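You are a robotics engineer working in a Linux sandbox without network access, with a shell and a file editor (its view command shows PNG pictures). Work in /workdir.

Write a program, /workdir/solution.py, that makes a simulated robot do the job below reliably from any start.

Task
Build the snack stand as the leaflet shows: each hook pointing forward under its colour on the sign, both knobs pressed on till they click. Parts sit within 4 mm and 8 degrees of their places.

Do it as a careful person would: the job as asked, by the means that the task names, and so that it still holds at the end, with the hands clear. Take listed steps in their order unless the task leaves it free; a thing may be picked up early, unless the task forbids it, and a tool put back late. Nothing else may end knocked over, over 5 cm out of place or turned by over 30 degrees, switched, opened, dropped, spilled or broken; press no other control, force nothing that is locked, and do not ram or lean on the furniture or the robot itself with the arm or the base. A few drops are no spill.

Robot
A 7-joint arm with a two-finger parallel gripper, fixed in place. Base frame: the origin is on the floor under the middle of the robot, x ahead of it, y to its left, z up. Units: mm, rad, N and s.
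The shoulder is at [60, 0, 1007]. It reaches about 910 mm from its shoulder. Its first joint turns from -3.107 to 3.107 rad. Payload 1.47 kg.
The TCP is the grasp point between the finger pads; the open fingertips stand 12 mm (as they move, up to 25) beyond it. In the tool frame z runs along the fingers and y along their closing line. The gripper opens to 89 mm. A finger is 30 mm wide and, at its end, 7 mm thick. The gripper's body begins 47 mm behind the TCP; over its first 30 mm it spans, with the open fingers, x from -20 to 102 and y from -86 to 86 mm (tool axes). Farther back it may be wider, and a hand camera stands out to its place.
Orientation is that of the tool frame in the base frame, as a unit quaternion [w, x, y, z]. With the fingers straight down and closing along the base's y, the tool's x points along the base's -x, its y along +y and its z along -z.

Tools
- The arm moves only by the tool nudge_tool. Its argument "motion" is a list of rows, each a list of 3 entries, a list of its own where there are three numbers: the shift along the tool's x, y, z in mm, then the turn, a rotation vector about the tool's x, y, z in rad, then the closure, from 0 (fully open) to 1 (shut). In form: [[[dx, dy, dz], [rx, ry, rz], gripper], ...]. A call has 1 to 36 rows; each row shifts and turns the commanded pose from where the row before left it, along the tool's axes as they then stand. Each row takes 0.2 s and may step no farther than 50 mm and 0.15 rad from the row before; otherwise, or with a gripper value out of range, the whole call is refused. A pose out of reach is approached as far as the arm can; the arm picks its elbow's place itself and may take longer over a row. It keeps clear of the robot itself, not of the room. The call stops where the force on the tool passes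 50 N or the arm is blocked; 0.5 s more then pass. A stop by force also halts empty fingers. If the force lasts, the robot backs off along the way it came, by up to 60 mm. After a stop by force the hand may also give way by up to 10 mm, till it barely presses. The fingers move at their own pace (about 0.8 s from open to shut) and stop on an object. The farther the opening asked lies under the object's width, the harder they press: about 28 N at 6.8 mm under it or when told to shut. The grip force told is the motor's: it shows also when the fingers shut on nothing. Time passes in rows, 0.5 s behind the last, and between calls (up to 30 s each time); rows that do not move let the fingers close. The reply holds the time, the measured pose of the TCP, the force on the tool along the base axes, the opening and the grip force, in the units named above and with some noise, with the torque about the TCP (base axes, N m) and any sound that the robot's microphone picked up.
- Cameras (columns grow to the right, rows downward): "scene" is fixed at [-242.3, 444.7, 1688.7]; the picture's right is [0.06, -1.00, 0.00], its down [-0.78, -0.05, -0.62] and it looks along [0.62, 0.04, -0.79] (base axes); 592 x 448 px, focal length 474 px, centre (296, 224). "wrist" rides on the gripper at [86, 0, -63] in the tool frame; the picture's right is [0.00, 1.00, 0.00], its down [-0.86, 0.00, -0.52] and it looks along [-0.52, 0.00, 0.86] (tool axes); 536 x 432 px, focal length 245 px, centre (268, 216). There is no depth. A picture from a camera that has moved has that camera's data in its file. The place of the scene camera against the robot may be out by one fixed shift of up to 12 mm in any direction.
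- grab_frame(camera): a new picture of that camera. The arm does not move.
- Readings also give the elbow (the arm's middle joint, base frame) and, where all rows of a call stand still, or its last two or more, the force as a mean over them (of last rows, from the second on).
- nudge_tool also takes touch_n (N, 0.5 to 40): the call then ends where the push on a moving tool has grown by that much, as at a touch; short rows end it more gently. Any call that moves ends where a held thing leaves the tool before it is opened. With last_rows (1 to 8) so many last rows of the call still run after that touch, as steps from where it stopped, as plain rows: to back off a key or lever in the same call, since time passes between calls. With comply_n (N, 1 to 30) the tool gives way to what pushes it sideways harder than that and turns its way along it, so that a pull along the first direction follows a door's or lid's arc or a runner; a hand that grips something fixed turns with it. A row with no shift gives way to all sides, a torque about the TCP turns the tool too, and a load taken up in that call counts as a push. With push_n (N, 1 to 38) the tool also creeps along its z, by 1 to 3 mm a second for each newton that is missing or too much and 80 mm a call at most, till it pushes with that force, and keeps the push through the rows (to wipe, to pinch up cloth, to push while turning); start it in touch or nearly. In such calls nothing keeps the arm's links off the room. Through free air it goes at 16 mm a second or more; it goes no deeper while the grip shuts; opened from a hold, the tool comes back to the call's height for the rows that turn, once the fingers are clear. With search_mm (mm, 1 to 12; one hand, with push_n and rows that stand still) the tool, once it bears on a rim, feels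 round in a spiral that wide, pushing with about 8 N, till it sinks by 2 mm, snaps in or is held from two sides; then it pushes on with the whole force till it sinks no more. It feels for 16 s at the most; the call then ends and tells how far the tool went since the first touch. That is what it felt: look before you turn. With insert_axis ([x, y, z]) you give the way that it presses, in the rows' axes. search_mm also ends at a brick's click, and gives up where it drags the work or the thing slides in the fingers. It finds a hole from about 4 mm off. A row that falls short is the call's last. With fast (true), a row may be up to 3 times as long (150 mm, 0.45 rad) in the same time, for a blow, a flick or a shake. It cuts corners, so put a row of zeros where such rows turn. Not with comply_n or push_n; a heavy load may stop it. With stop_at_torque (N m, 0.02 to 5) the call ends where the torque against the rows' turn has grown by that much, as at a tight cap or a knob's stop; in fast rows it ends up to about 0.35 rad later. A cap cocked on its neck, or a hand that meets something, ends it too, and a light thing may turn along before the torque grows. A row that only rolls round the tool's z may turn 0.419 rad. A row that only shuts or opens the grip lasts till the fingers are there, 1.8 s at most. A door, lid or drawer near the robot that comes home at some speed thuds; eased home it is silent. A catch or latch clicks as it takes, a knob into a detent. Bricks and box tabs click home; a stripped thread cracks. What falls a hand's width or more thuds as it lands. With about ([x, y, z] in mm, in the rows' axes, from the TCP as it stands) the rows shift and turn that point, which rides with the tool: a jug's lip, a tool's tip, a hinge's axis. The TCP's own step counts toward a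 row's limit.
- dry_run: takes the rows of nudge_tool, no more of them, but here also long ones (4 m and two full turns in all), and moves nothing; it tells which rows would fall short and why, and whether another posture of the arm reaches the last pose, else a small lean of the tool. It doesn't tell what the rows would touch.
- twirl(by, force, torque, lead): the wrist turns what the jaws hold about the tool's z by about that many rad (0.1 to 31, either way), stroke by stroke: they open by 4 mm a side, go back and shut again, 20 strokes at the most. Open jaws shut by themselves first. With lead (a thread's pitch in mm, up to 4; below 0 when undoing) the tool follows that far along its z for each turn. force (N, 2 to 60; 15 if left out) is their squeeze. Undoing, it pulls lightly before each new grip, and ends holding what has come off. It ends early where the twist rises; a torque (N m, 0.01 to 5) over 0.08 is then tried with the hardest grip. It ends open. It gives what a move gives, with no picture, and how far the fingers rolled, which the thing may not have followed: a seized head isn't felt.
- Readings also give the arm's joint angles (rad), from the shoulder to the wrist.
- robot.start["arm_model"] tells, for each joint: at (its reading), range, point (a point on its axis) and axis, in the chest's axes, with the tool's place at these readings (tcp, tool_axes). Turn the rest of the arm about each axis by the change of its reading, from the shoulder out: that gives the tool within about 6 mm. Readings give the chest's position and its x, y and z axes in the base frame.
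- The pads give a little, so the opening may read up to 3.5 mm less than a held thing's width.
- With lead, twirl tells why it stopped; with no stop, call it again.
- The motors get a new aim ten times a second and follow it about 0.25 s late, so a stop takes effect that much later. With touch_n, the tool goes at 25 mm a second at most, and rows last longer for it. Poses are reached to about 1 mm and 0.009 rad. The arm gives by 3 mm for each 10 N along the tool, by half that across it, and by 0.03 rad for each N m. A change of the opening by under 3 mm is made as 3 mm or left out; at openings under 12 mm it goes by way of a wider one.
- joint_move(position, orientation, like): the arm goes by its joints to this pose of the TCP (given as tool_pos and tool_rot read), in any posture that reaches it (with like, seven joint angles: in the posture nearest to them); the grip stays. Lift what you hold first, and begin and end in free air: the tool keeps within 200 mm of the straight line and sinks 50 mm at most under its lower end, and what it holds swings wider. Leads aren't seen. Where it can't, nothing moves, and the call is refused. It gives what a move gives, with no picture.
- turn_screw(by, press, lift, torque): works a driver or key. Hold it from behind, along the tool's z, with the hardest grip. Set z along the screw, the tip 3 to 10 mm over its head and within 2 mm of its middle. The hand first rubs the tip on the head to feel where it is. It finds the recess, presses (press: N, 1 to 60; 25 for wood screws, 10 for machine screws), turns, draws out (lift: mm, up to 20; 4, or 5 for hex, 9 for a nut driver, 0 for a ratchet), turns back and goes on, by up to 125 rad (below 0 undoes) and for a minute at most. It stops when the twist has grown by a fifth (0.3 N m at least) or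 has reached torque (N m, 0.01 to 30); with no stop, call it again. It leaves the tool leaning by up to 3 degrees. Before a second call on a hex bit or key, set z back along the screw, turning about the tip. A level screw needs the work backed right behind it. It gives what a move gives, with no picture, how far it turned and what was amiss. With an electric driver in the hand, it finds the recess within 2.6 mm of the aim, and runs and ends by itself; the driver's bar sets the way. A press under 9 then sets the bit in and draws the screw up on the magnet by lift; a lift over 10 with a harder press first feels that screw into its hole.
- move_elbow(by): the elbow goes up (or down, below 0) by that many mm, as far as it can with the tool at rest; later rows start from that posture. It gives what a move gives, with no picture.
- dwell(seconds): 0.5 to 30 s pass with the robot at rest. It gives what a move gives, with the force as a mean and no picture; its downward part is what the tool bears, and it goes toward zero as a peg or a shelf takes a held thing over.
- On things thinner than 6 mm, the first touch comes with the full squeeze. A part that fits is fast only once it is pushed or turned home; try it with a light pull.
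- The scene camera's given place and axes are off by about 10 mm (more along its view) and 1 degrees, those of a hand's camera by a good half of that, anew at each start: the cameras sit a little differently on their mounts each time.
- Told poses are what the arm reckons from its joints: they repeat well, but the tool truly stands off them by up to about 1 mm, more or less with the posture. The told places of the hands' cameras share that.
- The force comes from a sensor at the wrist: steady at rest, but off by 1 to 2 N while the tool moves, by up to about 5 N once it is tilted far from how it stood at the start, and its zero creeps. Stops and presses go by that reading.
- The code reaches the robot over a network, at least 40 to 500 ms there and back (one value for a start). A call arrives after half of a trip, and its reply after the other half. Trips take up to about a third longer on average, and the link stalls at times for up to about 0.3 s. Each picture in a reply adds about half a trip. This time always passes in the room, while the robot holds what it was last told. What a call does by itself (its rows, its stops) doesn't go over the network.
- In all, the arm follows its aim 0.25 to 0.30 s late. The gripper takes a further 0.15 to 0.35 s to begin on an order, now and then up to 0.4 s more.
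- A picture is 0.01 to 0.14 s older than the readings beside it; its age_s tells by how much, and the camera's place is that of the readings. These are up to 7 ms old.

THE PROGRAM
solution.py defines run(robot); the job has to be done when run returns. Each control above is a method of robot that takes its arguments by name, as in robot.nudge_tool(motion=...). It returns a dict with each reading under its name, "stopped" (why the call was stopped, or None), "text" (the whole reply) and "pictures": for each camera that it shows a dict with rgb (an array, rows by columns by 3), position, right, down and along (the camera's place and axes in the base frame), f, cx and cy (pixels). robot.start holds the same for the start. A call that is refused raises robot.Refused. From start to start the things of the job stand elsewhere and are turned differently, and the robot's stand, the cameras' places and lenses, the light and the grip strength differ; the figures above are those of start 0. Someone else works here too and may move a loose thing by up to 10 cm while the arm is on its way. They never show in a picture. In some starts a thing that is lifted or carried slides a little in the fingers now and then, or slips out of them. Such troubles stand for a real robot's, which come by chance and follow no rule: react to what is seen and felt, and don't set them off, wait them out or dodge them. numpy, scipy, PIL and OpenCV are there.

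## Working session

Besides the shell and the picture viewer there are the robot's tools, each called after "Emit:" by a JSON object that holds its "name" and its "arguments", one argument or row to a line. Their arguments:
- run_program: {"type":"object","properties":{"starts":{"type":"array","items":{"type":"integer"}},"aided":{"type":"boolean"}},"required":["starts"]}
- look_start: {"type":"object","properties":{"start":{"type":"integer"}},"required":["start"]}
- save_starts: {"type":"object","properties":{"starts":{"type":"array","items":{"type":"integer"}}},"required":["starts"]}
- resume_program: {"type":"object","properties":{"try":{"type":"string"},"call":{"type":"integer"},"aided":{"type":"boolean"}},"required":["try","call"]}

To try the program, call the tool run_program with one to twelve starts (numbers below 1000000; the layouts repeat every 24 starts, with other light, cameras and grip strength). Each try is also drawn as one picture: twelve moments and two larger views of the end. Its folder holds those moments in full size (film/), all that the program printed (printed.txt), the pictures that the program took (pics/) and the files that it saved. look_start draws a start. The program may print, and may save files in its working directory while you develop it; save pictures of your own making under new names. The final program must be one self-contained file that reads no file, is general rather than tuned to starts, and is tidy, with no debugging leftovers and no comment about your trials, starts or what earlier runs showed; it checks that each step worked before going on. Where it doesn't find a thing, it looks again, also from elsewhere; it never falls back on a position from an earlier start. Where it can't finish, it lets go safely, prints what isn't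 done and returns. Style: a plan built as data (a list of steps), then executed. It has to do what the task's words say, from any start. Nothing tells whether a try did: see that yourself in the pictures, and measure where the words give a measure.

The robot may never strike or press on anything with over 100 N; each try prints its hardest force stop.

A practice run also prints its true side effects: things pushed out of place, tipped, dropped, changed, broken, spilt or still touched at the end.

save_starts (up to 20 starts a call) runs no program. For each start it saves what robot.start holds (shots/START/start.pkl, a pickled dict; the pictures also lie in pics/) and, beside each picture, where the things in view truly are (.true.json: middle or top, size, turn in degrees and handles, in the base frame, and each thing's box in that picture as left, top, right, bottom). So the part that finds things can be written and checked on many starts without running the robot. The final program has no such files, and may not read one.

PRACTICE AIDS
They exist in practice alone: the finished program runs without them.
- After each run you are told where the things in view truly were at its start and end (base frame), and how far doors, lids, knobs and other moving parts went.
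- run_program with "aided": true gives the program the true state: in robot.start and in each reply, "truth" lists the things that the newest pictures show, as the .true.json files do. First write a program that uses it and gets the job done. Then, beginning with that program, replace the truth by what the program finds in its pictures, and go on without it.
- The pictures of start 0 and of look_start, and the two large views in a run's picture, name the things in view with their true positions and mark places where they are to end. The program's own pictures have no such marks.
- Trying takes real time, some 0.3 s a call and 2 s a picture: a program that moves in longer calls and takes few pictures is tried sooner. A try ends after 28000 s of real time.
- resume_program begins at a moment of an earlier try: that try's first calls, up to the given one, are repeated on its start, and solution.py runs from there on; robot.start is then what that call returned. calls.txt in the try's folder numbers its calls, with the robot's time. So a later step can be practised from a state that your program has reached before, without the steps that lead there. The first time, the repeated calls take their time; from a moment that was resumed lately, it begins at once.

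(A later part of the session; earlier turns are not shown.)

```bash
cd /workdir/dev; cat p5_plan.py
```

```text
# ---------------------------------------------------------------- the arm's reach

SHOULDER = np.array([60.0, 0.0, 1007.0])
UPPER_ARM, FOREARM, FOREARM_KINK, WRIST_OFFSET, HAND_LENGTH = 297.6, 351.1, 0.2225, 76.0, 246.8
FOREARM_HULL = Shape([Turned((0, 0, 0), [(-260, 60), (50, 60)])]).hull


def forearm_of(tools):
    """The forearm's frames with the elbow up: at the wrist, z along the forearm, x its upper side."""
    z = tools[..., :3, 2]
    hub = tools[..., :3, 3] - HAND_LENGTH * z - SHOULDER
    wrist = hub
    for _ in range(4):
        span, out = norm(wrist), unit(wrist * [1, 1, 0])
        cos = (span ** 2 + FOREARM ** 2 - UPPER_ARM ** 2) / (2 * span * FOREARM)
        pitch = (np.arcsin(wrist[..., 2] / span) - np.arccos(np.clip(cos, -1, 1)) - FOREARM_KINK)[..., None]
        along, top = np.cos(pitch) * out + np.sin(pitch) * UP, np.cos(pitch) * UP - np.sin(pitch) * out
        way = np.where(dot(z, top) > 0, -1, 1)[..., None]
        wrist = hub - WRIST_OFFSET * unit(way * (along - dot(along, z)[..., None] * z) + 0.02 * top)
    frames = np.array(tools)
    frames[..., :3, :] = np.stack([top, np.cross(along, top), along, wrist + SHOULDER], -1)
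    return frames


def strain(tools):
    """How awkward poses of the tool are for the arm: 0 is easy, inf is out of the question."""
    forearm = forearm_of(tools)
    wrist = forearm[..., :3, 3] - SHOULDER
    span = norm(wrist)
    berth = norm(np.maximum(wrist, [-np.inf, -np.inf, 0])) + 0.3 * np.minimum(wrist[..., 2], 0)
    up, aside, along = np.moveaxis((tools[..., None, :3, 2] @ forearm[..., :3, :3])[..., 0, :], -1, 0)
    twist = np.arctan2(np.abs(aside), np.abs(up) + 0.1)
    bend = np.copysign(np.arccos(np.clip(along, -1, 1)), -up)
    roll = np.arccos(np.clip(dot((tools - forearm)[..., :3, 3], tools[..., :3, 0]) / WRIST_OFFSET, -1, 1))
    raised = np.where(twist < 1, -bend, 0)
    cost = sum(np.maximum(excess, 0) ** 2 for excess in (
        (span - 590) / 50, (300 - berth) / 130, twist / 1.2, (0.5 - np.abs(bend)) / 0.7, (raised - 0.8) / 0.7,
        (roll - 1.5) / 1.4))
    return np.where((span < 644) & (berth > 150) & (raised < 1.55) & (roll < 3), cost, np.inf)


def tilt_of(tools):
    return np.arccos(np.clip(-tools[..., 2, 2], -1, 1))


class World:
    """What the arm has to keep clear of. The ground counts as a little lower: fingers may come close to it."""

    def __init__(self, board, foot, bodies):
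        self.board, self.into_foot = board, inverse(foot) @ board
        self.things = sum((body.hull for body in bodies), FIXTURES.hull.at(board) + SOCKETS.hull.at(foot))
        slabs = Shape([SLAB, TABLE]).hull.at(board) + Shape([PLATE]).hull.at(foot)
        self.hull = self.things + slabs.at(frame(-2 * UP))

    def ground(self, points):
        """The height of the table, the board or the foot's plate at points of the board's frame."""
        return np.where(PLATE.covers(apply(self.into_foot, points)), PLATE_THICKNESS,
                        np.where(SLAB.covers(points), 0, -BOARD_THICKNESS))

    def room(self, hull, tools, far=20.0):
        """The gap that a hull in the tool frame and the forearm keep, at each of the poses."""
        return np.minimum(hull.gaps(tools, self.hull, far), FOREARM_HULL.gaps(forearm_of(tools), self.hull, far))

    def heights(self, poses, points):
        """How high points that are carried to each of the poses stand over the ground."""
        poses = inverse(self.board) @ poses
        local = points @ poses[..., :3, :3].swapaxes(-1, -2) + poses[..., None, :3, 3]
        return local[..., 2] - self.ground(local)

    def grounded(self, shape, pose):
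        """The pose straight above or below a given one in which a shape touches the ground."""
        return shifted(pose, -self.heights(pose, shape.corners).min() * UP)

    def dropped(self, shape, pose):
        """The pose straight below a given one in which a shape first meets something."""
        poses = np.linspace(pose, self.grounded(shape, pose), 150)
        return poses[np.argmax(np.r_[shape.hull.gaps(poses[:-1], self.things) < 0, True])]

    def propped(self, shape, pose):
        """A pose on the ground if it has room; else the lowest ones in which the shape leans on what is there."""
        if shape.hull.gaps(pose, self.things)[0] > -3:
            return [pose]
        found, level = [], pose[:3, :3].T[np.argsort(np.abs(pose[2, :3]))[:2]]
        for hinge in (*level, *-level):
            poses = np.array([self.grounded(shape, turned_about(pose, shape.middle, angle * hinge))
                              for angle in np.geomspace(0.04, 1, 16)])
            found += list(poses[shape.hull.gaps(poses, self.things) > -1.5][:1])
        return sorted(found, key=lambda pose: apply(pose, shape.middle)[2])[:2]

    def clear_height(self, shape, pose, room=4.0):
        """How far a part has to rise from a pose to be clear of all else."""
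        heights = np.arange(0.0, 160, 2)
        gaps = shape.hull.gaps(np.array([shifted(pose, h * UP) for h in heights]), self.hull)
        return heights[np.argmax(np.r_[gaps[:-1], room] >= room)]

    def lift(self, shape, pose):
        """How far to lift a part; from a low place, so far that it stays clear if it slides in the fingers."""
        clear = self.clear_height(shape, pose)
        return clear + STANDOFF + SAG * (clear < 60)


# ---------------------------------------------------------------- grips

APPROACH, STANDOFF, SAG, AWKWARD = 45, 10, 35, 7.0
LEAST_ROOM, FAIR_ROOM, AMPLE_ROOM = 1.0, 3.0, 12.0
PAD_SPOTS = [((aside, 0, depth), cost + abs(aside) / 25) for aside in (0, -7, 7)
             for depth, cost in ((17, 0), (12, 0.1), (9, 0.3), (6, 0.9))] + [((-11, 0, 4), 1.6), ((11, 0, 4), 1.6)]


@dataclass(eq=False)
class Pinch:
    """A spot of a part that the pads may close on; the camera had best see one of the landmarks then.

    Room is how much wider the fingers open. In a rough pinch the part may turn as they close.
    """
    point: tuple
    across: np.ndarray
    width: float
    cost: float = 0.0
    landmarks: tuple = ()
    angles: int = 24
    room: float = 12
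    rough: bool = False

    def holds(self, opening):
        return self.width * (0.6 if self.rough else 1) - 3.6 < opening < self.width + 2

    def hull(self, wider=0, back=0):
        return hand_hull(self.width, self.width + self.room + wider, back)

    def grips(self, shape):
        """Poses of the tool in the part's frame, and their costs."""
        hub = frame(self.point, turn(swing(Y, self.across)))
        ways = np.array([hub @ spin(flip) @ spin(angle, Y) for flip in around(2)
                         for angle in around(self.angles)])
        spots = np.array([frame(spot - finger_reach(self.width) * UP) for spot, _ in PAD_SPOTS])
        grips = (ways[:, None] @ spots).reshape(-1, 4, 4)
        costs = self.cost + np.tile([cost for _, cost in PAD_SPOTS], len(ways))
        if self.landmarks:
            sights = np.array([apply(inverse(grip), self.landmarks) for grip in grips]) - LENS
            angles = np.arctan2(-sights[..., 0], sights[..., 2])
            costs += 2 * ~((angles > -0.08) & (angles < 0.68)).any(1)
        clear = hand_hull(self.width + 6, self.width + self.room, APPROACH, False).gaps(grips, shape.hull) > 2
        return grips[clear], costs[clear]


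@dataclass(eq=False)
class Kind:
    """A kind of part. Ups point up as it lies; twins are the turns that leave it the same."""
    name: str
    shape: Shape
    weight: float
    balance: tuple
    pinches: list
    ups: list
    twins: np.ndarray = field(default_factory=lambda: frame()[None])

    @cached_property
    def grips(self):
        return [(pinch, *pinch.grips(self.shape)) for pinch in self.pinches]

    @cached_property
    def rests(self):
        """How it may lie on a level at height 0, with its middle over the origin."""
        poses = [frame(axes=turn(swing(unit(up), UP))) for up in self.ups]
        lows = [apply(pose, self.shape.corners)[:, 2].min() for pose in poses]
        return [shifted(pose, -np.r_[apply(pose, self.shape.middle)[:2], low]) for pose, low in zip(poses, lows)]

    def laid_down(self, pose, world):
        """The pose next to a given one in which it lies on the ground."""
        ups = np.vstack([unit(self.ups) @ twin[:3, :3].T for twin in pose @ self.twins])
        return world.grounded(self.shape, turned_about(pose, self.shape.middle, swing(ups[ups[:, 2].argmax()], UP)))

    def ways_to_lie(self, pose, world):
        """Many poses on the ground that have its middle over the same spot as a given one."""
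        spot = frame(apply(pose, self.shape.middle))
        return [world.grounded(self.shape, spot @ spin(yaw) @ rest) for rest in self.rests for yaw in around(12)]


ROUND = np.array([spin(angle) for angle in around(48)])
END_FOR_END = np.array([spin(a) @ over for a in around(2)
                        for over in (frame(), frame(RAIL_HEIGHT * UP) @ spin(math.pi, X))])


def bar_pinches(*sections):
    """Pinches along a bar with a sleeve at each end, for each (height, way across, width, cost)."""
    return [Pinch((x, 0, z), across, width, cost + abs(abs(x) - 45) / 60, tuple((end, 0, z) for end in SIDES))
            for x in (-45, 45, 0, -70, 70, -98, 98) for z, across, width, cost in sections]


POSTS = Kind("post", POST, 1.2, (0, 0, 100),
             [Pinch((0, 0, 228), Y, 8), *(Pinch((0, 0, z), Y, 15.6, cost) for z, cost in ((135, 0.3), (100, 0.4), (70, 1))),
              *(Pinch((0, 0, z), Y, width, 2, room=8, rough=True) for z, width in ((100, 15.6), (30, 15.6), (190, 8)))],
             [X], ROUND)
RAILS = Kind("rail", RAIL, 1.5, (0, 0, 11),
             bar_pinches((6, Y, 8.4, 0), (16, Y, 8.4, 0), (11, UP, RAIL_HEIGHT, 0.5)), [UP, Y], END_FOR_END)
HOOKS = Kind("hook", HOOK, 0.3, (0, -6, -13),
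             [*(Pinch((x, 0, -4), Y, 19.2, abs(x) / 10) for x in (0, -5, 5)), Pinch((0, 0, -8), X, 21.6, 0.5),
              Pinch((0, 0, -22), X, 21.6, 1), Pinch((0, 0, -HOOK_HEIGHT / 2), UP, HOOK_HEIGHT, 1),
              *(Pinch((x, 0, -27), Y, 19.2, 2) for x in (-8, 8)),
              *(Pinch((0, y, -20.4), way, 2.6, 3, rough=True) for y in (-32, -60) for way in (X, UP))],
             [X, -X, -Y, (0, 0.08, 1), (0, 0.1, -1)])
SIGNS = Kind("sign", SIGN, 0.7, (0, 0, 42),
             bar_pinches((50, Y, 4.8, 0), (35, Y, 4.8, 0.2), (44, UP, 52, 0.5)), [UP, -Y, Y])
KNOBS = Kind("knob", KNOB, 0.1, (0, 0, 17),
             [*(Pinch((0, 0, 18.5), Y, 22.6, cost, angles=48, room=room) for cost, room in ((0, 12), (1.5, 7))),
              *(Pinch((0, 0, 14.5), way, way @ (0, 22, KNOB_LENGTH), cost, room=7, rough=True)
                for way, cost in zip(unit([UP, (0, 3, 1), (0, 1, 2), (0, 6, 5)]), (2, 2, 3, 3)))],
             [X, UP, -UP, (1, 0, -1)], ROUND)


def handling(kind, pinch, grips, places, world, rise):
    """The tool's poses and their costs, for each grip on the part at each place and up from there."""
    tools = places @ grips[:, None]
    lever = places[:, :3, :3] @ np.subtract(kind.balance, pinch.point)
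    torque = kind.weight * dot(np.cross(lever, UP), tools[..., :3, 1])
    spread = (pinch.width + pinch.room) / 2 + 7
    tips = np.array([(x, y, finger_reach(pinch.width)) for x in (-15, 15) for y in (-spread, spread)])
    left = (tilt_of(tools) < 1.7) & (world.heights(tools, tips).min(-1) > 0.5)
    costs = np.where(left, 0.4 * tilt_of(tools) ** 2 + (torque / 95) ** 4, np.inf)
    costs[left] += np.max([strain(at) for at in (tools[left], tools[left] @ frame(-APPROACH * UP),
                                                 shifted(tools[left], rise * UP))], 0)
    costs[costs > np.sort(costs, 1)[:, :16 if pinch.rough else 8].max(1, keepdims=True)] = np.inf
    gaps = np.full(costs.shape, np.inf)
    for height in np.linspace(0, rise, 2 + int(rise / 40)):
        left = np.isfinite(costs) & (gaps > LEAST_ROOM)
        hand = pinch.hull(back=APPROACH * (height == 0))
        gaps[left] = np.minimum(gaps[left], world.room(hand, shifted(tools[left], height * UP), AMPLE_ROOM))
    costs += (1 - np.minimum(gaps / AMPLE_ROOM, 1)) ** 2 + AWKWARD * (gaps < FAIR_ROOM)
    return tools, np.where(gaps > LEAST_ROOM, costs, np.inf)


@dataclass
class Transfer:
    """A way to take a part from where it is to a goal."""
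    cost: float = np.inf
    pinch: Pinch = None
    grip: np.ndarray = None
    take: np.ndarray = None
    goal: np.ndarray = None


def cost_of(transfer):
    return transfer.cost


def best_transfers(kind, pose, targets, world, rough=False):
    """For each target, which is a set of goals, the best transfer to one of them; lower goals are better."""
    lift = world.lift(kind.shape, pose)
    rises = [world.clear_height(kind.shape, goals[0]) + STANDOFF for goals in targets]
    best = [Transfer() for _ in targets]
    for pinch, grips, costs in kind.grips:
        if (rough or not pinch.rough) and any(costs.min(initial=np.inf) < transfer.cost for transfer in best):
            takes, taking = handling(kind, pinch, grips, pose @ kind.twins, world, lift)
            for k, goals in enumerate(targets):
                rows = np.nonzero(costs + taking.min(1) < best[k].cost)[0]
                putting = handling(kind, pinch, grips[rows], goals, world, rises[k])[1]
                for row, put in zip(rows, putting + (goals - goals[0])[:, 2, 3] / 8):
                    cost, take = costs[row] + taking[row].min() + put.min(), takes[row, taking[row].argmin()]
                    best[k] = min(best[k], Transfer(cost, pinch, grips[row], take, goals[put.argmin()]), key=cost_of)
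    return best


def best_transfer(kind, pose, goals, world):
    return best_transfers(kind, pose, [goals], world)[0]


def halts(kind, rest, world):
    """Free places on the board where a part may be put down in a rest pose."""
    spots = itertools.product((-80, -105, -55, -130), (0, 100, -100, -300, 300))
    poses = np.array([frame((x, y, 3)) @ spin(yaw) @ rest for y, x in spots for yaw in around(8)])
    flat = np.array([(world.ground(apply(pose, kind.shape.corners)) == 0).all() for pose in poses])
    poses = world.board @ poses[flat]
    gaps = kind.shape.hull.gaps(poses, world.things, 45)
    return poses[np.argsort(-gaps, kind="stable")[:min(8, (gaps > 15).sum())]]


def best_detour(kind, pose, goals, world, later, extra=()):
    """A transfer to the halt from which the goals are easiest to reach in a later world; its cost is of both.

    Where no halt leads to the goals, it is one at which the part stands most nearly upright.
    """
    targets = [*(place[None] for rest in kind.rests for place in halts(kind, rest, world)), *extra]
    best = Transfer()
    for first in sorted(best_transfers(kind, pose, targets, world, rough=True), key=cost_of):
        if first.cost + 1 < best.cost:
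            first.cost += 1 + min(best_transfer(kind, first.goal, goals, later).cost, 40 - 10 * first.goal[2, 2])
            best = min(best, first, key=cost_of)
    return best


def pressing_pose(point, world):
    """The easiest pose, or None, in which the flat side of the shut fingers lies on a point."""
    tools = np.array([frame(point, tool_axes(bearing, math.pi / 2 - 0.03)) @ frame((15, 0, -11))
                      for bearing in around(36)])
    costs = np.maximum(strain(tools), strain(shifted(tools, 15 * UP)))
    costs[world.room(hand_hull(0, 0), tools) < 10] = np.inf
    return tools[costs.argmin()] if np.isfinite(costs.min()) else None


# ---------------------------------------------------------------- routes and viewpoints

ROUTE_ROOM = 16.0
STEEP, SLANTED = (0, 0.3), (0.6, 0.9)


def lean_and_roll(tool):
    """The tool's swing from straight down, and its camera's bearing against that of the arm."""
    lean = swing(-UP, tool[:3, 2])
    heading = bearing_of(tool[:3, 3] - SHOULDER)
    return np.r_[lean, heading + wrap(bearing_of(turn(-lean) @ tool[:3, 0]) - heading)]


def between(start, end, stride):
    """Poses from start to end; the roll goes the way that keeps the last joint in its range."""
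    first, last = lean_and_roll(start), lean_and_roll(end)
    if abs(wrap(last[3] - first[3])) < 0.3:
        last[3] = first[3] + wrap(last[3] - first[3])
    way = end[:3, 3] - start[:3, 3]
    count = max(1, math.ceil(max(norm(way) / stride, norm(last - first) / 0.1)))
    shares = np.arange(1, count + 1)[:, None] / count
    angles = first + shares * (last - first)
    poses = np.tile(start, (count, 1, 1))
    poses[:, :3, :3] = turn(angles[:, :3]) @ turn(angles[:, 3:] * UP) @ FINGERS_DOWN
    return shifted(poses, shares * way)


def distance(a, b, lever=150):
    """How far apart poses are, with their turn counted at the end of a lever."""
    return norm(a[..., :3, 3] - b[..., :3, 3]) + lever * norm(rotvec(inverse(a) @ b))


def ways_out(pose, board):
    """Ways up and towards the board's front from a pose: their lengths and their corners."""
    depth = apply(inverse(board), pose[:3, 3])[1]
    lanes = {0, *(max(depth - y, 0) for y in (-10, -100, -170))}
    for rise, ahead in itertools.product((0, 30, 70, 130, 210, 300), lanes):
        for first in {rise, min(rise, 15) if ahead else rise}:
            shifts = [0 * UP, first * UP, first * UP - ahead * board[:3, 1], rise * UP - ahead * board[:3, 1]]
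            yield 1.2 * rise + ahead + (first < rise), [shifted(pose, by) for by in shifts]


def route(start, end, hull, world):
    """The corners of the shortest clear way, which may rise and go round by the front; or None."""
    ends, known = [(pose, world.room(hull, pose)[0] - 1) for pose in (start, end)], {}
    if ends[1][1] < -2:
        return None

    def room_along(a, b):
        """The least gap on a straight leg, where it is less than the ends of the route account for."""
        key = a.tobytes() + b.tobytes()
        if key not in known:
            poses = between(a, b, 14)
            due = np.min([gap + 0.2 * np.maximum(distance(pose, poses) - 35, 0) for pose, gap in ends], 0)
            easy = (np.isfinite(strain(poses)) | (distance(start, poses) < 60)).all()
            gaps = world.room(hull, poses) if easy else -np.inf * np.ones(len(poses))
            known[key] = gaps[gaps < due].min(initial=np.inf)
        return known[key]

    ways = []
    for (there, out), (again, back) in itertools.product(ways_out(start, world.board), ways_out(end, world.board)):
        a, b = out[-1], back[-1]
        length = there + again + norm(a[:3, 3] - b[:3, 3])
        ways.append((length, out, [a, b], back[::-1]))
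        ways += [(length + 60, out, [a, frame(p[:3, 3], q[:3, :3]), b], back[::-1]) for p, q in ((a, b), (b, a))]
    ways.sort(key=lambda way: way[0])
    for room, (_, out, across, back) in itertools.product((ROUTE_ROOM, ROUTE_ROOM / 2), ways):
        if all(room_along(a, b) > room for part in (out, back, across) for a, b in itertools.pairwise(part)):
            return [b for a, b in itertools.pairwise(out + across + back) if distance(a, b) > 0.01] or [end]
    return None


def viewpoints(camera, target, others, hull, world, earlier, side=np.zeros(3), tilts=STEEP + SLANTED):
    """Poses of the tool that show a body well, from a side, and unlike the earlier views; best first."""
    lens, heading = inverse(camera.tool) @ camera.pose, bearing_of(target.middle - SHOULDER)
    tools, costs, nearest = [], [], 140 + 0.8 * target.shape.radius
    for roll, tilt, high, far in itertools.product(np.linspace(-1.5, 1.5, 7), tilts, (0, 0.35), (1, 1.35, 1.8)):
        axes = tool_axes(heading + roll, tilt)
        spot = apply(lens, nearest * far * unit([0, -high, 1]))
        tools.append(frame(target.middle - axes @ spot, axes))
        sight = unit(axes @ (spot - lens[:3, 3]))
        novelty = min([norm(swing(target.middle - view.eye, sight)) for view in earlier], default=0.9)
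        costs.append(math.log(far) - min(novelty, 0.9) + (novelty < 0.1) + 3 * dot(sight, side))
    tools = np.array(tools)
    costs = np.where(world.room(hull, tools, 30) > 22, costs + strain(tools), np.inf)
    order = [k for k in np.argsort(costs)[:40] if np.isfinite(costs[k])]
    for k in order:
        there = camera.carried_to(tools[k])
        points = apply(target.pose, target.shape.outline(apply(inverse(target.pose), there.eye), 0.03)[0])
        costs[k] += 3 * (1 - there.shows(points, others).mean())
    return [tools[k] for k in sorted(order, key=lambda k: costs[k])]
```

```bash
cd /workdir/dev; cat p6_arm.py; sed -n 1,330p p7_job.py
```

```text
# ---------------------------------------------------------------- the arm

class Trouble(Exception):
    """A step did not go as it should."""


class FellShort(Trouble):
    """The arm could not take a pose."""


class InVain(Trouble):
    """A long effort led to nothing."""


def pose_in(reply):
    w, x, y, z = reply["tool_rot"]
    return frame(reply["tool_pos"], Rotation.from_quat([x, y, z, w]).as_matrix())


def blend(a, b, share):
    step = inverse(a) @ b
    return a @ frame(share * step[:3, 3], turn(share * rotvec(step)))


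class Arm:
    """The robot's controls in terms of poses. Aim is the commanded pose, as well as it is known."""

    def __init__(self, robot):
        self.robot, self.closure, self.clicked = robot, 0.0, False
        self.mount, self.lens, self.bias = Mount(), None, frame()
        self.note(robot.start)

    def note(self, reply):
        self.reply, self.opening, self.joints = reply, reply["opening"], np.array(reply["joint angles"])
        self.aim = self.pose = pose_in(reply) @ self.bias
        self.listen(reply)

    def listen(self, reply):
        sounds = " ".join(line for line in reply["text"].splitlines() if line.startswith("heard"))
        self.clicked |= "snap" in sounds or "click" in sounds

    def nudge(self, steps, **options):
        rows = [[step[:3, 3].tolist(), rotvec(step).tolist(), self.closure] for step in steps]
        try:
            self.note(self.robot.nudge_tool(motion=rows, **options))
        except self.robot.Refused as refusal:
            raise Trouble(str(refusal)) from refusal
        return self.reply["stopped"] or ""

    def run_rows(self, poses, **options):
        """Tells whether the rows ran to their end; only a touch that was asked for may end them early."""
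        stopped = self.nudge([inverse(a) @ b for a, b in zip([self.aim, *poses], poses)], **options)
        if stopped and "as much as was asked" not in stopped:
            raise Trouble(stopped)
        if "out of reach" in self.reply["text"] or (not stopped and distance(self.pose, poses[-1]) > 20):
            raise FellShort("the arm fell short")
        if not stopped:
            self.aim = blend(poses[-1], self.pose, 0.5)
        return not stopped

    def move(self, goal, stride=30.0, **options):
        """Goes to a pose in a straight line; tells whether it got there without a touch."""
        poses = between(self.aim, goal, stride)
        return all(self.run_rows(poses[i:i + 36], **options) for i in range(0, len(poses), 36))

    def rise(self, height, stride, **options):
        return self.move(shifted(self.aim, height * UP), stride, **options)

    def line_up(self, goal, points, tolerance=0.8):
        """Trims the tool's pose till the points (tool frame) stand over their places at the goal."""
        for _ in range(4):
            if norm((apply(self.pose, points) - apply(goal, points))[:, :2]).max() < tolerance:
                break
            self.move(goal, stride=8, touch_n=6)

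    def bear_down(self, force):
        """Presses straight down with a force for a while."""
        self.nudge([frame()] * 12, push_n=force, insert_axis=(-self.pose[2, :3]).tolist())

    def change_posture(self, goal, joints):
        """Goes by the joints to a pose, in the posture nearest to the given one; tells whether it could."""
        goal = goal @ inverse(self.bias)
        x, y, z, w = Rotation.from_matrix(goal[:3, :3]).as_quat()
        try:
            self.note(self.robot.joint_move(position=goal[:3, 3].tolist(), orientation=[w, x, y, z],
                                            like=np.asarray(joints, float).tolist()))
        except self.robot.Refused:
            return False
        return not self.reply["stopped"]

    def swing_to(self, goal):
        """Goes by the joints to a pose, and ends with the elbow up."""
        return self.change_posture(goal, [bearing_of(goal[:3, 3] - SHOULDER), -0.3, 0, 2, 0, 1.3, 0])

    @property
    def twist(self):
        """How far the joints have wound away from the posture with the elbow up."""
        facing = bearing_of(forearm_of(self.pose)[:3, 3] - SHOULDER)
        return np.abs(self.joints[0:5:2] - [facing, 0, 0]).max()

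    def straighten(self):
        """Brings a leaning elbow back up in small steps, with the tool nearly at rest."""
        for _ in range(3):
            if 0.35 < abs(self.joints[2]) < 1.5 and abs(self.joints[5]) > 0.25:
                step = np.clip(self.joints[2], -0.45, 0.45) * np.array([1, 0, -1, 0, 0, 0, 0])
                self.change_posture(self.pose, self.joints + step)

    def set_opening(self, opening):
        closure = float(np.clip(1 - opening / FULL_OPENING, 0, 1))
        if closure != self.closure:
            self.closure = closure
            self.run_rows([self.aim])

    def picture(self, camera, mount):
        reply = self.robot.grab_frame(camera=camera)
        self.listen(reply)
        return View(reply["pictures"][camera], mount, self.pose, self.opening)

    def look(self):
        """A wrist picture. Its told place is finer than the tool's, so the tool's pose follows it."""
        view = self.picture("wrist", self.mount)
        if self.lens is not None:
            view.tool = view.told @ inverse(self.lens)
            change = inverse(self.pose) @ view.tool
            self.pose, self.aim, self.bias = view.tool, self.aim @ change, self.bias @ change
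        return view


# ---------------------------------------------------------------- the job

SURE, SEEN, FAINT, CHANCE = 0.52, 0.42, 0.32, 0.22
TABLE_AREA = np.array([(-560, -190), (560, 260)])
SWEEP = [(-290, -40), (0, -60), (290, -40), (-170, 120), (170, 120)]
SLANTED_SWEEP = [(290, -10), (110, -10), (-110, -10), (-290, -10)]
HOPS = [(0, 0), (0, 1.3), (0, -1.3), (1.5, 0), (-1.5, 0), (0, 2.6), (0, -2.6)]
PATCH = Shape([Block((-130, -90, 0), (130, 90, 1))])
STAND_FRONT = Shape([Block((-135, STAND_Y - 20, RAIL_SEAT), (135, STAND_Y - 19, KNOB_SEAT))])


class Part(Body):
    """A part of the kit. Its pose is None while it is lost; views are those it was last seen in."""

    def __init__(self, kind, kept=None):
        super().__init__(kind.shape, None)
        self.kind, self.kept, self.views, self.fallen = kind, kept, [], False


@dataclass(eq=False)
class Seat:
    """A part's place in the stand. It goes on over the given points of other seats.

    Give is how much higher the part stands till it is pressed; slide is how far it may slide down by itself.
    """
    name: str
    part: Part
    spot: tuple
    over: list = field(default_factory=list)
    give: float = 0.0
    slide: float = 0.0
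    hue: float = None
    filled: bool = False

    def admits(self, height):
        """Whether a part that was lowered to so high over the seat may be let go."""
        return -7 < height < max(self.give, self.slide) + 4


def hue_of(views, points, others):
    """The hue, as an angle, that the points show in the views; None where none shows them."""
    colours = np.vstack([sample(view.soft, view.project(points)[None])[0][view.shows(points, others)]
                         for view in views])
    if len(colours) < len(points) / 2:
        return None
    red, green, blue = (colours / (colours.sum(1, keepdims=True) + 20)).mean(0)
    return math.atan2(math.sqrt(3) * (green - blue), 2 * red - green - blue)


def patch_of(xs, ys, zs):
    return np.array(list(itertools.product(xs, ys, zs)), float)


HOOK_FACES = np.vstack([patch_of((-11.2, 11.2), (-5, 0, 5), (-4, -8)), patch_of((-6, 0, 6), (-5, 0, 5), [0.4]),
                        patch_of((-6, 0, 6), (-10, 10), (-6, -12))])


class Job:
    """What is known of the room, and the work done in it."""

    def __init__(self, robot, seats):
        self.arm, self.seats = Arm(robot), seats
        self.board = self.foot = self.leaflet = self.camera = self.grasp = None
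        self.leaflet_at, self.overview, self.putting_back = LEAFLET_AT, [], False

    # ------------------------------------------------------------ getting about

    @property
    def parts(self):
        return [seat.part for seat in self.seats]

    @property
    def held(self):
        return next((part for part in self.parts if part.held), None)

    def place(self, seat):
        return self.foot.pose @ frame(seat.spot)

    def goals(self, seat):
        """The poses in which a seat's part may be let go."""
        poses = self.place(seat) @ seat.part.kind.twins
        return np.concatenate([shifted(poses, height * UP) for height in sorted({0, seat.slide})])

    def others(self, *but):
        """The board, the foot, the leaflet and the parts whose poses are known."""
        bodies = [self.board, self.foot, self.leaflet, *self.parts]
        return [body for body in bodies if body.pose is not None and body not in but]

    def world(self, *but):
        bodies = [body for body in self.others(self.board, self.foot, *but) if not body.held]
        return World(self.board.pose, self.foot.pose, bodies)

    def hand(self, *tools):
        """The hull of the hand and what it holds, also where that may slide to with the tool at some poses."""
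        opening = round(self.arm.opening)
        places = [frame(), *(frame(-SAG * tool[2, :3]) for tool in tools)] if self.held else []
        return sum((self.held.hull.at(place) for place in places), hand_hull(opening, opening))

    def travel(self, goal):
        """Goes to a pose by a clear route, feeling its way where that is narrow; tells whether there was one."""
        start, world = self.arm.pose, self.world()
        hand, wide = self.hand(), self.hand(start, goal)
        roomy = self.held and world.room(wide, start)[0] > 0
        corners = (roomy and route(start, goal, wide, world)) or route(start, goal, hand, world)
        for corner in corners or ():
            gaps = world.room(hand, np.array([self.arm.pose, *between(self.arm.pose, corner, 14)]))
            if gaps[0] > 15:
                self.arm.straighten()
            last = self.arm.pose
            if gaps.min() > ROUTE_ROOM or norm(rotvec(inverse(last) @ corner)) > 0.2:
                self.arm.move(corner)
            elif not self.arm.move(corner, stride=10, touch_n=5):
                self.arm.move(blend(self.arm.pose, last, 15 / max(distance(self.arm.pose, last), 15)))
                raise Trouble("the hand met something on its way")
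        return corners is not None

    def reach(self, goal):
        """Goes to a pose, by way of home if the joints have to be unwound; tells whether it got there."""
        for attempt in range(3):
            if attempt > 1 or (self.arm.twist > 1.5 and not self.held):
                self.go_home()
            with suppress(FellShort):
                return self.travel(goal)
        return False

    def go(self, goal):
        if not self.reach(goal):
            raise Trouble("no clear way for the arm")

    def home(self):
        return self.board.pose @ frame((0, -60, 360), tool_axes(math.pi / 2, 0.45))

    def go_home(self):
        """Goes high over the board, and takes the posture with the elbow up."""
        for _ in range(3):
            with suppress(FellShort):
                if self.travel(self.home()):
                    break
                self.arm.rise(20, 5, touch_n=4)
        if self.arm.twist > 0.7 and self.world().room(self.hand(), self.arm.pose, 50)[0] >= 50:
            self.arm.swing_to(self.home())

    # ------------------------------------------------------------ looking

    def look(self):
        self.camera = self.arm.look()
        return self.camera

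    def look_at(self, body, earlier=(), others=None, **wishes):
        """A picture of a body from close by, and from another side than the earlier ones."""
        others = self.others(body) if others is None else others
        for tool in viewpoints(self.camera, body, others, self.hand(), self.world(), earlier, **wishes)[:8]:
            if self.reach(tool):
                return self.look()
        raise Trouble("no way to a viewpoint")

    def look_down(self, spot, earlier, **wishes):
        return self.look_at(Body(PATCH, self.board.pose @ frame((*spot, 6))), earlier, self.others(self.board), **wishes)

    def find_board(self, views, heights, area):
        guesses = [guess for z in heights for guess in scan(views, [], SETTING_PLAN, [frame()], frame(z * UP), area, 4, 3)]
        trials = [Body(SETTING, pose) for _, pose in sorted(guesses, key=lambda guess: -guess[0])[:8]]
        for trial in trials:
            fit(views, [trial], [Freedom(trial, (15, 15, 20), (0.015, 0.015, 0.03))], reach=10)
        pose = max(trials, key=lambda trial: support(views, trial)[0]).pose
        self.lay_out(frame(pose[:3, 3]) @ spin(bearing_of(pose[:3, 0])))

    def lay_out(self, pose):
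        """Takes the board to be at a pose, and all that has a place of its own to be there."""
        self.board, self.foot, self.leaflet = Body(BOARD, pose), Body(FOOT, pose), Body(LEAFLET, pose @ self.leaflet_at)
        for part in self.parts:
            part.pose = part.kept and pose @ frame(part.kept)

    def find_leaflet(self, views):
        for slack in (15, 4):
            freedom = Freedom(self.leaflet, (slack, slack / 3, 0), (0, 0, 0.015), axes=self.board.pose[:3, :3])
            fit(views, [self.leaflet], [freedom], [self.board], slack + 2)
        self.leaflet_at = inverse(self.board.pose) @ self.leaflet.pose

    def calibrate(self, views, reach):
        """Fits the board's pose and the wrist camera's mount together; gives the support for them."""
        setting, others = Body(SETTING, self.board.pose), self.others(self.board, self.foot)
        freedoms = [Freedom(self.arm.mount, [6] * 3, [0.008] * 3), Freedom(setting, [6] * 3, (0, 0, 0.01))]
        fit(views, [setting], freedoms, others, reach)
        self.lay_out(setting.pose)
        return support(views, setting, others)[0]

    def survey(self):
        """Finds the board, first in the scene picture and then from all sides with the wrist camera."""
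        scene = self.arm.picture("scene", Mount())
        self.find_board([scene], range(660, 861, 30), [(-300, -800), (850, 800)])
        self.find_leaflet([scene])
        self.arm.rise(max(0, self.home()[2, 3] - self.arm.pose[2, 3]), 30)
        self.arm.swing_to(self.home()) or self.arm.move(self.home())
        views, (*middle, height) = [self.look()], self.board.pose[:3, 3]
        self.find_board(views, height + np.arange(-40, 41, 20), np.add(middle, [[-90], [90]]))
        for spot, tilts in [*((spot, STEEP) for spot in SWEEP), *((spot, SLANTED[-1:]) for spot in SLANTED_SWEEP)]:
            views.append(self.look_down(spot, views[1:], tilts=tilts))
            self.calibrate(views, 16)
        if self.calibrate(views, 5) < SEEN:
            raise Trouble("the board is not found")
        fit([scene], [self.board, self.foot], [Freedom(scene.mount, [10] * 3, [0.015] * 3)], self.others(), 20)
        self.find_leaflet([scene, *views])
        lenses = [inverse(view.tool) @ view.told for view in views]
        self.arm.lens = reduce(lambda mean, k: blend(mean, lenses[k], 1 / (k + 1)), range(len(lenses)), lenses[0])
        self.overview = views[1:]

    def follow(self, base, riders, view):
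        """Moves the board or the foot, with what it bears, where a view shows it pushed; tells whether it was."""
        others, poses = self.others(base), [base.pose]
        known = support([view], base, others)[0]
        if known < SEEN and base is self.foot:
            rest, area = frame(-FOOT.middle * [1, 1, 0]), [(-150, -90), (150, 120)]
            poses += [pose for _, pose in scan([view], others, FOOT, [rest], self.board.pose, area, 2)]
        trials = [Body(base.shape, pose) for pose in poses]
        for trial in trials:
            freedom = Freedom(trial, (10, 10, 0), (0, 0, 10 / base.shape.radius), base.shape.middle)
            fit([view], [trial], [freedom], others, 24)
        (share, count), pose = max(((support([view], t, others), t.pose) for t in trials), key=lambda t: t[0])
        if share < max(SEEN, known + 0.2) or count < 30 or distance(base.pose, pose) < 3.5:
            return False
        for body in (*riders, base):
            body.pose = pose @ inverse(base.pose) @ body.pose
        return True

    def follow_foot(self, view):
        return self.follow(self.foot, [seat.part for seat in self.seats if seat.filled], view)

    def refit(self, part, views, slack=2.5):
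        """Fits a part that stands in the room; gives the share and the count of its edges that show."""
        size = np.ptp(part.shape.corners, axis=0)
        turns = np.minimum(0.12, 2 * slack / np.sqrt(dot(size, size) - size ** 2))
        fit(views, [part], [Freedom(part, [slack] * 3, turns, part.shape.middle)], self.others(part))
        return support(views, part, self.others(part))

    def guesses(self, part, views, area):
        """Poses within an area where the views suggest a part."""
        world = self.world(part)
        found = scan(views, self.others(part), part.shape, part.kind.rests, world.board, area, 1.5, 2, world.ground, 4)
        return [propped for _, pose in found for propped in world.propped(part.shape, pose)]

    def likeliest(self, part, views, poses, handicap=0.0):
        """Fits a part from each pose and keeps the best, the first being favoured; gives its support."""
        tries, world = [], self.world(part)
        for part.pose in poses:
            share, count = self.refit(part, views)
            share *= world.heights(part.pose, part.shape.corners).min() > -8
            tries.append(((share - CHANCE - handicap * bool(tries)) * count, share, part.pose))
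        _, share, part.pose = max(tries, key=lambda t: t[0])
        return share

    def bed_down(self, part, views):
        """Takes a part to lie on the ground, where the views bear that out as well as its free pose."""
        world, others = self.world(part), self.others(part)
        bedded = Body(part.shape, part.kind.laid_down(part.pose, world))
        sunk = world.heights(part.pose, part.shape.corners).min() < -3
        if sunk or distance(part.pose, bedded.pose, part.shape.radius / 2) < 25:
            fit(views, [bedded], [Freedom(bedded, (3, 3, 0.3), (0, 0, 2 / part.shape.radius), part.shape.middle,
                                          np.eye(3))], others)
            if support(views, bedded, others)[0] > support(views, part, others)[0] - (0.15 if sunk else 0.06):
                part.pose = bedded.pose

    def identify(self, part):
        """Looks at where a part is thought to be; tells whether it is there or lies close by."""
        thought, expected, views = part.pose, bool(part.views), []
        area = apply(inverse(self.board.pose), part.middle)[:2] + [[-110], [110]]
        for attempt in range(3):
            aim, latest = part.middle, part.pose
            views.append(self.look_at(part, views))
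            views.append(self.look_at(part, views))
            share = self.likeliest(part, views, [thought])
            if share < SURE or not expected:
                poses = [thought, latest, *self.guesses(part, views, area)[:5]]
                poses += [turned_about(pose, part.shape.middle, math.pi * UP) for pose in poses]
                if part.kind is HOOKS and expected:
                    poses += [thought @ frame(along * X) for along in range(-100, 101, 8)]
                share = self.likeliest(part, views, poses, 0.08 * expected)
                if part.kind is KNOBS:
                    poses = [part.pose, *KNOBS.ways_to_lie(part.pose, self.world(part))]
                    share = self.likeliest(part, views, poses, 0.08 * expected)
            centred = norm(part.middle - aim) < 25
            if (centred and (share > SEEN or attempt)) or (share < FAINT and not expected):
                break
        stayed = expected and norm(part.middle - apply(thought, part.shape.middle)) < 6
        part.views = views if centred and share > (FAINT if stayed else SEEN) else []
        self.bed_down(part, views)
        return bool(part.views)

    def locate(self, part):
        """Makes sure of a part's pose; where it is not as thought, searches the table."""
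        self.arm.set_opening(FULL_OPENING)
        if part.pose is not None and self.identify(part):
            return
        tried = []
        for tilts in (STEEP, SLANTED, STEEP + SLANTED):
            part.pose, views, self.overview = None, self.overview, []
            if not views:
                self.go_home()
                for spot in SWEEP:
                    views.append(self.look_down(spot, views, tilts=tilts))
            fresh = (pose for pose in self.guesses(part, views, TABLE_AREA)
                     if all(norm((pose - other)[:3, 3]) > 40 for other in tried))
            for part.pose in itertools.islice(fresh, 3):
                tried.append(part.pose)
                if self.identify(part):
                    self.overview = views
                    return
        part.pose = None
        raise InVain(f"a {part.kind.name} is not found")

    def take_stock(self):
        """Finds the loose parts."""
        for part in self.parts:
            if part.kept:
                part.views = self.overview
        for part in self.parts:
            if part.pose is None:
                self.locate(part)
        self.overview = []

    def read_sign(self):
        """Reads the colour of the sign's field over each hook's seat."""
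        sign = next(part for part in self.parts if part.kind is SIGNS)
        seats, views = [seat for seat in self.seats if seat.part.kind is HOOKS], []
        self.locate(sign)
        for _ in range(4):
            views.append(self.look_at(sign, views, side=-sign.pose[:3, 1]))
            fields = [patch_of(seat.spot[0] + np.linspace(-30, 30, 9), [-3], (27, 44, 61)) for seat in seats]
```

```bash
cd /workdir/dev; sed -n 330,700p p7_job.py
```

```text
            fields = [patch_of(seat.spot[0] + np.linspace(-30, 30, 9), [-3], (27, 44, 61)) for seat in seats]
            hues = [hue_of(views, apply(sign.pose, points), self.others()) for points in fields]
            if None not in hues and all(abs(wrap(a - b)) > 0.35 for a, b in itertools.combinations(hues, 2)):
                for seat, hue in zip(seats, hues):
                    seat.hue = hue
                return
        raise Trouble("the sign's colours do not show")

    def facing(self, seat):
        """Of the poses that look alike for a seat's part, the one that is most as the seat has it."""
        poses = seat.part.pose @ seat.part.kind.twins
        return poses[distance(self.place(seat), poses).argmin()]

    def seated(self, seat, tolerance=4.0):
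        """Whether a part, as last seen, sits in its seat."""
        off = inverse(self.place(seat)) @ self.facing(seat)
        return abs(off[0, 3]) < tolerance and abs(off[1, 3]) < 4 and -4 < off[2, 3] < seat.give + 4 and norm(rotvec(off)) < 0.14

    def check(self, kinds):
        """Looks some kinds of parts over; one that is out of its seat is fitted again if it lies open."""
        views, stand = [], Body(STAND_FRONT, self.foot.pose)
        for _ in range(2):
            views.append(self.look_at(stand, views, side=-self.foot.pose[:3, 1]))
        for seat in self.seats:
            part, known = seat.part, seat.part.pose
            if part.kind in kinds and not (self.likeliest(part, views, [known]) > SEEN and self.seated(seat)):
                part.pose, part.views = known, views
                if not (self.identify(part) and self.seated(seat)):
                    seat.filled = self.seats[-1].filled
                    part.pose = known if seat.filled else part.pose
                    raise Trouble(f"the {seat.name} is not seen in its place")

    # ------------------------------------------------------------ handling

    def widest(self, pinch, tool, part):
        """An opening that leaves the fingers room, both to the part and to all else."""
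        gaps = {wider: self.world(part).room(pinch.hull(wider, APPROACH), tool, 8)[0] for wider in (0, 8, 16)}
        return pinch.width + pinch.room + max(wider for wider in gaps if gaps[wider] > gaps[0] - 0.5)

    def approach(self, part, tool):
        """Goes to a pose close to a part, and makes sure that the part has not been moved meanwhile."""
        self.go(tool)
        before, view = part.middle, self.look()
        self.refit(part, [*part.views, view])
        if support([view], part, self.others(part))[0] < FAINT:
            if not self.identify(part) or norm(part.middle - before) > 5:
                raise Trouble(f"the {part.kind.name} is not where it was")
            self.go(tool)

    def pick(self, part, transfer):
        """Takes a part, and lifts it clear."""
        back, before = frame(-APPROACH * UP), part.pose
        opening = self.widest(transfer.pinch, transfer.take, part)
        self.arm.set_opening(opening)
        self.approach(part, transfer.take @ back)
        point = transfer.take @ inverse(transfer.grip) @ frame(transfer.pinch.point)
        take = shifted(transfer.take, ((part.pose @ inverse(before) @ point)[:3, 3] - point[:3, 3]) * [1, 1, 0.5])
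        self.arm.move(take @ back)
        if not self.arm.move(take, stride=4, touch_n=4) and distance(self.arm.pose, take) > 3:
            self.arm.move(take @ back)
            raise Trouble(f"the fingers met something on the way to the {part.kind.name}")
        self.arm.set_opening(0)
        if not transfer.pinch.holds(self.arm.opening):
            self.arm.set_opening(opening)
            self.arm.move(take @ back)
            raise Trouble(f"the fingers did not close on the {part.kind.name}")
        lift = self.world(part).lift(part.shape, part.pose)
        part.pose, part.held, part.views, self.grasp = inverse(transfer.grip), True, [], transfer
        self.arm.clicked = False
        if not self.arm.rise(lift, 5, touch_n=12):
            self.arm.move(take, stride=4, touch_n=12)
            self.let_go(part, before)
            raise Trouble(f"the {part.kind.name} does not lift")

    def refit_held(self, part):
        """Looks how the part sits in the fingers; gives the picture, and how far the part was off."""
        view, tries, taken, point = self.look(), [], inverse(self.grasp.grip), self.grasp.pinch.point
        last = shifted(turned_about(taken, point, rotvec(part.pose @ self.grasp.grip) * Y),
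                       apply(part.pose - taken, point) * [1, 0, 1])
        downs = np.unique([unit(-tool[2, :3] * [1, 0, 1]).round(1) for tool in (self.grasp.take, view.tool)], axis=0)
        slid = [shifted(taken, way * down) for down in downs for way in range(7, SAG + 8, 7)]
        slid = [pose for pose in slid if part.shape.hull.gaps(pose, BETWEEN_PADS)[0] < 0]
        stiff = min(0.04, 1 / part.shape.radius)
        for start, slack, handicap in [(taken, 1, 0), (last, 1, 1), (last, 7, 4), *((pose, 2.5, 3) for pose in slid)]:
            trial = Body(part.shape, start, True)
            turns = (stiff, (slack if slack > 3 else 1.5) / 45, stiff)
            freedom = Freedom(trial, (slack, 0.6, 0.7 * slack), turns, apply(inverse(start) @ taken, point), np.eye(3))
            fit([view], [trial], [freedom], self.others(part), round(5 + 3 * slack))
            share, count = support([view], trial, self.others(part))
            tries.append(((share - CHANCE) * count - handicap, trial.pose))
        before, part.pose = part.pose, max(tries, key=lambda t: t[0])[1]
        return view, distance(before, part.pose, part.shape.radius)

    def misplacement(self, over, view):
        """How the points that a part goes on over stand off their places: a shift and a turn on the level."""
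        if not over:
            return frame()
        wanted, found = [], []
        for seat, point in over:
            trial = Body(seat.part.shape, self.facing(seat))
            fit([view], [trial], [Freedom(trial, (1, 1, 0.3), (0, 0, 0.004))], self.others(seat.part), 5)
            wanted.append(apply(self.place(seat), point))
            found.append(apply(trial.pose, point))
        yaw = wrap(bearing_of(found[-1] - found[0]) - bearing_of(wanted[-1] - wanted[0]))
        return frame(np.mean(found, 0) * [1, 1, 0]) @ spin(yaw) @ frame(np.mean(wanted, 0) * [-1, -1, 0])

    def lower(self, part, goal, rise):
        """Lowers a part, slowly where it enters and where it lands, till it bears; gives the height left."""
        def height():
            return (self.arm.pose @ part.pose)[2, 3] - goal[2, 3]

        for end, stride in ((max(rise - 16, 8), 1.6), (8, 5), (-9, 1.6)):
            way = height() - end
            if way > 0 and not self.arm.rise(-way, stride, touch_n=4):
                break
        return height()

    def put(self, part, goal, seat=None):
        """Carries the held part over a goal, in a seat or not, lines it up by sight, lowers it and lets go."""
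        rise, over = self.world().clear_height(part.shape, goal), seat.over if seat else []
        above = shifted(goal, (rise + STANDOFF) * UP)
        for offset in [-50 * self.foot.pose[:3, 1]] * bool(rise > 10) + [SAG * UP]:
            tool = shifted(above, offset) @ inverse(part.pose)
            if self.world().room(self.hand(tool), tool)[0] > 4 and self.reach(tool):
                view = self.refit_held(part)[0]
                if seat and self.follow_foot(view):
                    raise Trouble("the stand has been moved")
                break
        for hop in HOPS:
            for _ in range(3):
                self.go(above @ inverse(part.pose))
                view, off = self.refit_held(part)
                if off < 3:
                    break
            target = shifted(self.misplacement(over, view) @ goal, self.foot.pose[:3, :2] @ hop)
            tool = shifted(target, rise * UP) @ inverse(part.pose)
            self.arm.move(tool, stride=4, touch_n=4)
            entries = [apply(self.place(other), point) for other, point in over] or [target[:3, 3]]
            entries = np.array(entries) * [1, 1, 0] + target[2, 3] * UP
            self.arm.line_up(tool, apply(part.pose @ inverse(target), entries))
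            left = self.lower(part, goal, rise)
            if seat.admits(left + (goal - self.place(seat))[2, 3]) if seat else left < (4 if rise > 10 else 30):
                return self.let_go(part, goal)
            self.arm.rise(above[2, 3] - (self.arm.pose @ part.pose)[2, 3], 8)
        raise Trouble(f"the {part.kind.name} does not go in")

    def let_go(self, part, pose):
        self.arm.set_opening(self.widest(self.grasp.pinch, self.arm.pose, part))
        part.pose, part.held, part.views = pose, False, [self.camera]
        self.arm.move(self.arm.aim @ frame(-APPROACH * UP), stride=12)

    def set_aside(self, part, goals, later):
        """Puts a part down where the goals will be easy to reach from."""
        self.locate(part)
        detour = best_detour(part.kind, part.pose, goals, self.world(part), later)
        if detour.goal is None:
            raise Trouble(f"no grip on the {part.kind.name}")
        self.pick(part, detour)
        self.put(part, detour.goal)

    def secure_knobs(self):
        """Brings in any knob that might roll off the board, or could not be taken once the stand is up."""
        stand = [Body(seat.part.shape, self.place(seat)) for seat in self.seats if seat.part.kind is not KNOBS]
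        later = World(self.board.pose, self.foot.pose, [self.leaflet, *stand])
        for seat in self.seats[len(stand):]:
            part, goals = seat.part, self.goals(seat)
            inside = (np.abs(apply(inverse(self.board.pose), part.middle)[:2]) < BOARD_HALF - 22).all()
            if not inside or best_transfer(KNOBS, part.pose, goals, later).cost > AWKWARD:
                self.set_aside(part, goals, later)

    def free(self, part, goals):
        """Sets aside a loose part that bars the way to this one."""
        loose = [seat for seat in self.seats if not seat.filled and seat.part is not part and seat.part.views]
        for seat in sorted(loose, key=lambda seat: norm(seat.part.middle - part.middle)):
            world = self.world(part, seat.part)
            if best_detour(part.kind, part.pose, goals, world, world).goal is not None:
                return self.set_aside(seat.part, self.goals(seat), self.world(seat.part))
        raise Trouble(f"no grip on the {part.kind.name}")

    def find_for(self, seat):
        """Locates the part for a seat; hooks change seats till this one has the hook of its colour."""
        for _ in range(6):
            part = seat.part
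            self.locate(part)
            if part.kind is not HOOKS:
                return part
            hue = hue_of(part.views, apply(part.pose, HOOK_FACES), self.others())
            if hue is not None:
                empty = [other for other in self.seats if other.part.kind is HOOKS and not other.filled]
                match = min(empty, key=lambda other: abs(wrap(other.hue - hue)))
                seat.part, match.part = match.part, part
                if match is seat:
                    return part
        raise Trouble(f"no hook has the colour for the {seat.name}")

    def install(self, seat):
        """Brings a part to its seat, by way of another grip where one grip cannot do it."""
        for attempt in range(6):
            part, place = self.find_for(seat), self.place(seat)
            if self.seated(seat, min(2 + attempt / 2, 3.5) if part.kind is HOOKS else 4):
                seat.filled = True
                return
            kind, world, goals = part.kind, self.world(part), self.goals(seat)
            transfer = best_transfer(kind, part.pose, goals, world)
            if transfer.cost > AWKWARD:
                detour = best_detour(kind, part.pose, goals, world, world, [goals @ spin(math.pi)])
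                transfer = min(transfer, detour, key=cost_of)
            if transfer.goal is None:
                self.free(part, goals)
                continue
            self.pick(part, transfer)
            if norm((transfer.goal - place)[:2, 3]) < 1:
                self.put(part, transfer.goal, seat)
                part.pose = frame(place[:3, 3], part.pose[:3, :3])
            else:
                self.put(part, transfer.goal)
        raise InVain(f"the {seat.name} does not stay in its place")

    def press(self, seat):
        """Presses a knob straight down with the side of the shut fingers, harder and harder, till it clicks."""
        if not self.arm.clicked:
            tool = pressing_pose(apply(seat.part.pose, KNOB_LENGTH * UP), self.world(seat.part))
            if tool is None:
                raise Trouble(f"no way to press the {seat.name}")
            self.arm.set_opening(0)
            self.go(shifted(tool, 15 * UP))
            self.arm.line_up(shifted(tool, 15 * UP), [np.zeros(3)])
            if not self.arm.move(shifted(tool, -6 * UP), stride=1.5, touch_n=3):
                for force in (14, 22, 30, 35, 38):
                    if not self.arm.clicked:
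                        self.arm.bear_down(force)
                self.arm.bear_down(1)
            self.arm.rise(20, 4)
        if not self.arm.clicked:
            self.locate(seat.part)
            seat.filled = self.seated(seat)
            raise Trouble(f"the {seat.name} did not click")
        self.arm.clicked = False

    def regroup(self):
        """Gets ready for a step: puts back a part that is still held, goes home and looks round."""
        part = self.held
        if part and not self.grasp.pinch.holds(self.arm.opening):
            self.lose(part)
        elif part and self.putting_back:
            self.arm.rise(-400, 5, touch_n=4)
            self.let_go(part, self.arm.pose @ part.pose)
            part.fallen = True
        elif part:
            self.putting_back = True
            self.put(part, self.grasp.take @ inverse(self.grasp.grip))
        self.putting_back = False
        if self.arm.lens is not None:
            self.go_home()
            view = self.look()
            self.follow(self.board, self.others(self.board, self.leaflet), view)
            self.follow_foot(view)
        for part in self.parts:
            if part.fallen:
                self.locate(part)
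                part.fallen = False

    def lose(self, part):
        """Takes a part that left the fingers to be back in place if it was over one, else to lie below."""
        pose = self.arm.pose @ part.pose
        places = [self.grasp.take @ inverse(self.grasp.grip), self.grasp.goal]
        below = self.world().dropped(part.shape, pose)
        part.pose = next((place for place in places if norm((place - pose)[:2, 3]) < 6), below)
        part.held, part.fallen, self.overview = False, True, []

    def leave(self):
        """Ends with empty fingers and the hand clear."""
        for _ in range(4):
            for part in self.parts:
                part.fallen = False
            with suppress(Trouble):
                return self.regroup()


# ---------------------------------------------------------------- the plan

@dataclass(eq=False)
class Step:
    """An act of the job with its arguments.

    It is undone when its seat loses its part, or by any trouble before the seat that it guards is filled.
    """
    what: str
    act: Callable
    args: tuple = ()
    seat: Seat = None
    guards: Seat = None
    tries: int = 7
    vital: bool = True


def make_seats():
    """The stand's seats in the leaflet's order."""
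    tip, names = (0, 0, POST_LENGTH), ("left", "right")
    posts = [Seat(f"{name} post", Part(POSTS, kept), (x, STAND_Y, POST_SEAT), slide=18)
             for name, kept, x in zip(names, POSTS_KEPT, SIDES)]
    tips = [(post, tip) for post in posts]
    rail = Seat("rail", Part(RAILS), (0, STAND_Y, RAIL_SEAT), tips, slide=18)
    hooks = [Seat(f"{name} hook", Part(HOOKS, kept), (x, STAND_Y, HOOK_SEAT), [(rail, (x, 0, RAIL_HEIGHT))])
             for name, kept, x in zip(("left", "middle", "right"), HOOKS_KEPT, FIELDS)]
    sign = Seat("sign", Part(SIGNS, SIGN_KEPT), (0, STAND_Y, SIGN_SEAT), tips, slide=25)
    knobs = [Seat(f"{name} knob", Part(KNOBS), (x, STAND_Y, KNOB_SEAT), [over], give=3)
             for name, x, over in zip(names, SIDES, tips)]
    return [*posts, rail, *hooks, sign, *knobs]


def make_plan(seats):
    def fitting(kind):
        return [Step(f"fit the {seat.name}", Job.install, (seat,), seat) for seat in seats if seat.part.kind is kind]

    def pressing(seat):
        return Step(f"press the {seat.name} on", Job.press, (seat,), seat, tries=3, vital=False)

    return [Step("find the board", Job.survey, tries=3),
            Step("find the parts", Job.take_stock),
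            Step("secure the knobs", Job.secure_knobs, vital=False),
            Step("read the sign", Job.read_sign),
            *fitting(POSTS), *fitting(RAILS), *fitting(HOOKS),
            Step("check the hooks", Job.check, ([HOOKS],), guards=fitting(SIGNS)[0].seat),
            *fitting(SIGNS),
            *(step for fitted in fitting(KNOBS) for step in (fitted, pressing(fitted.seat))),
            Step("check the stand", Job.check, ([RAILS, HOOKS, SIGNS, KNOBS],), tries=2)]


def execute(job, plan):
    """Does the first step that is not done, till none is left or a vital one has no tries left."""
    done = []
    while (step := next((s for s in plan if s not in done and (s.tries > 0 or s.vital)), None)) and step.tries > 0:
        step.tries -= 1
        try:
            job.regroup()
            step.act(job, *step.args)
            done.append(step)
        except Trouble as trouble:
            print(f"{step.what}: {trouble}")
            step.tries -= 2 * isinstance(trouble, InVain)
            done = [s for s in done if not s.guards or s.guards.filled]
        done = [s for s in done if not s.seat or s.seat.filled]
    job.leave()
    return [step for step in plan if step not in done]


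def run(robot):
    seats = make_seats()
    undone = execute(Job(robot, seats), make_plan(seats))
    print("not done: " + ", ".join(step.what for step in undone) if undone else "the stand is built")
```

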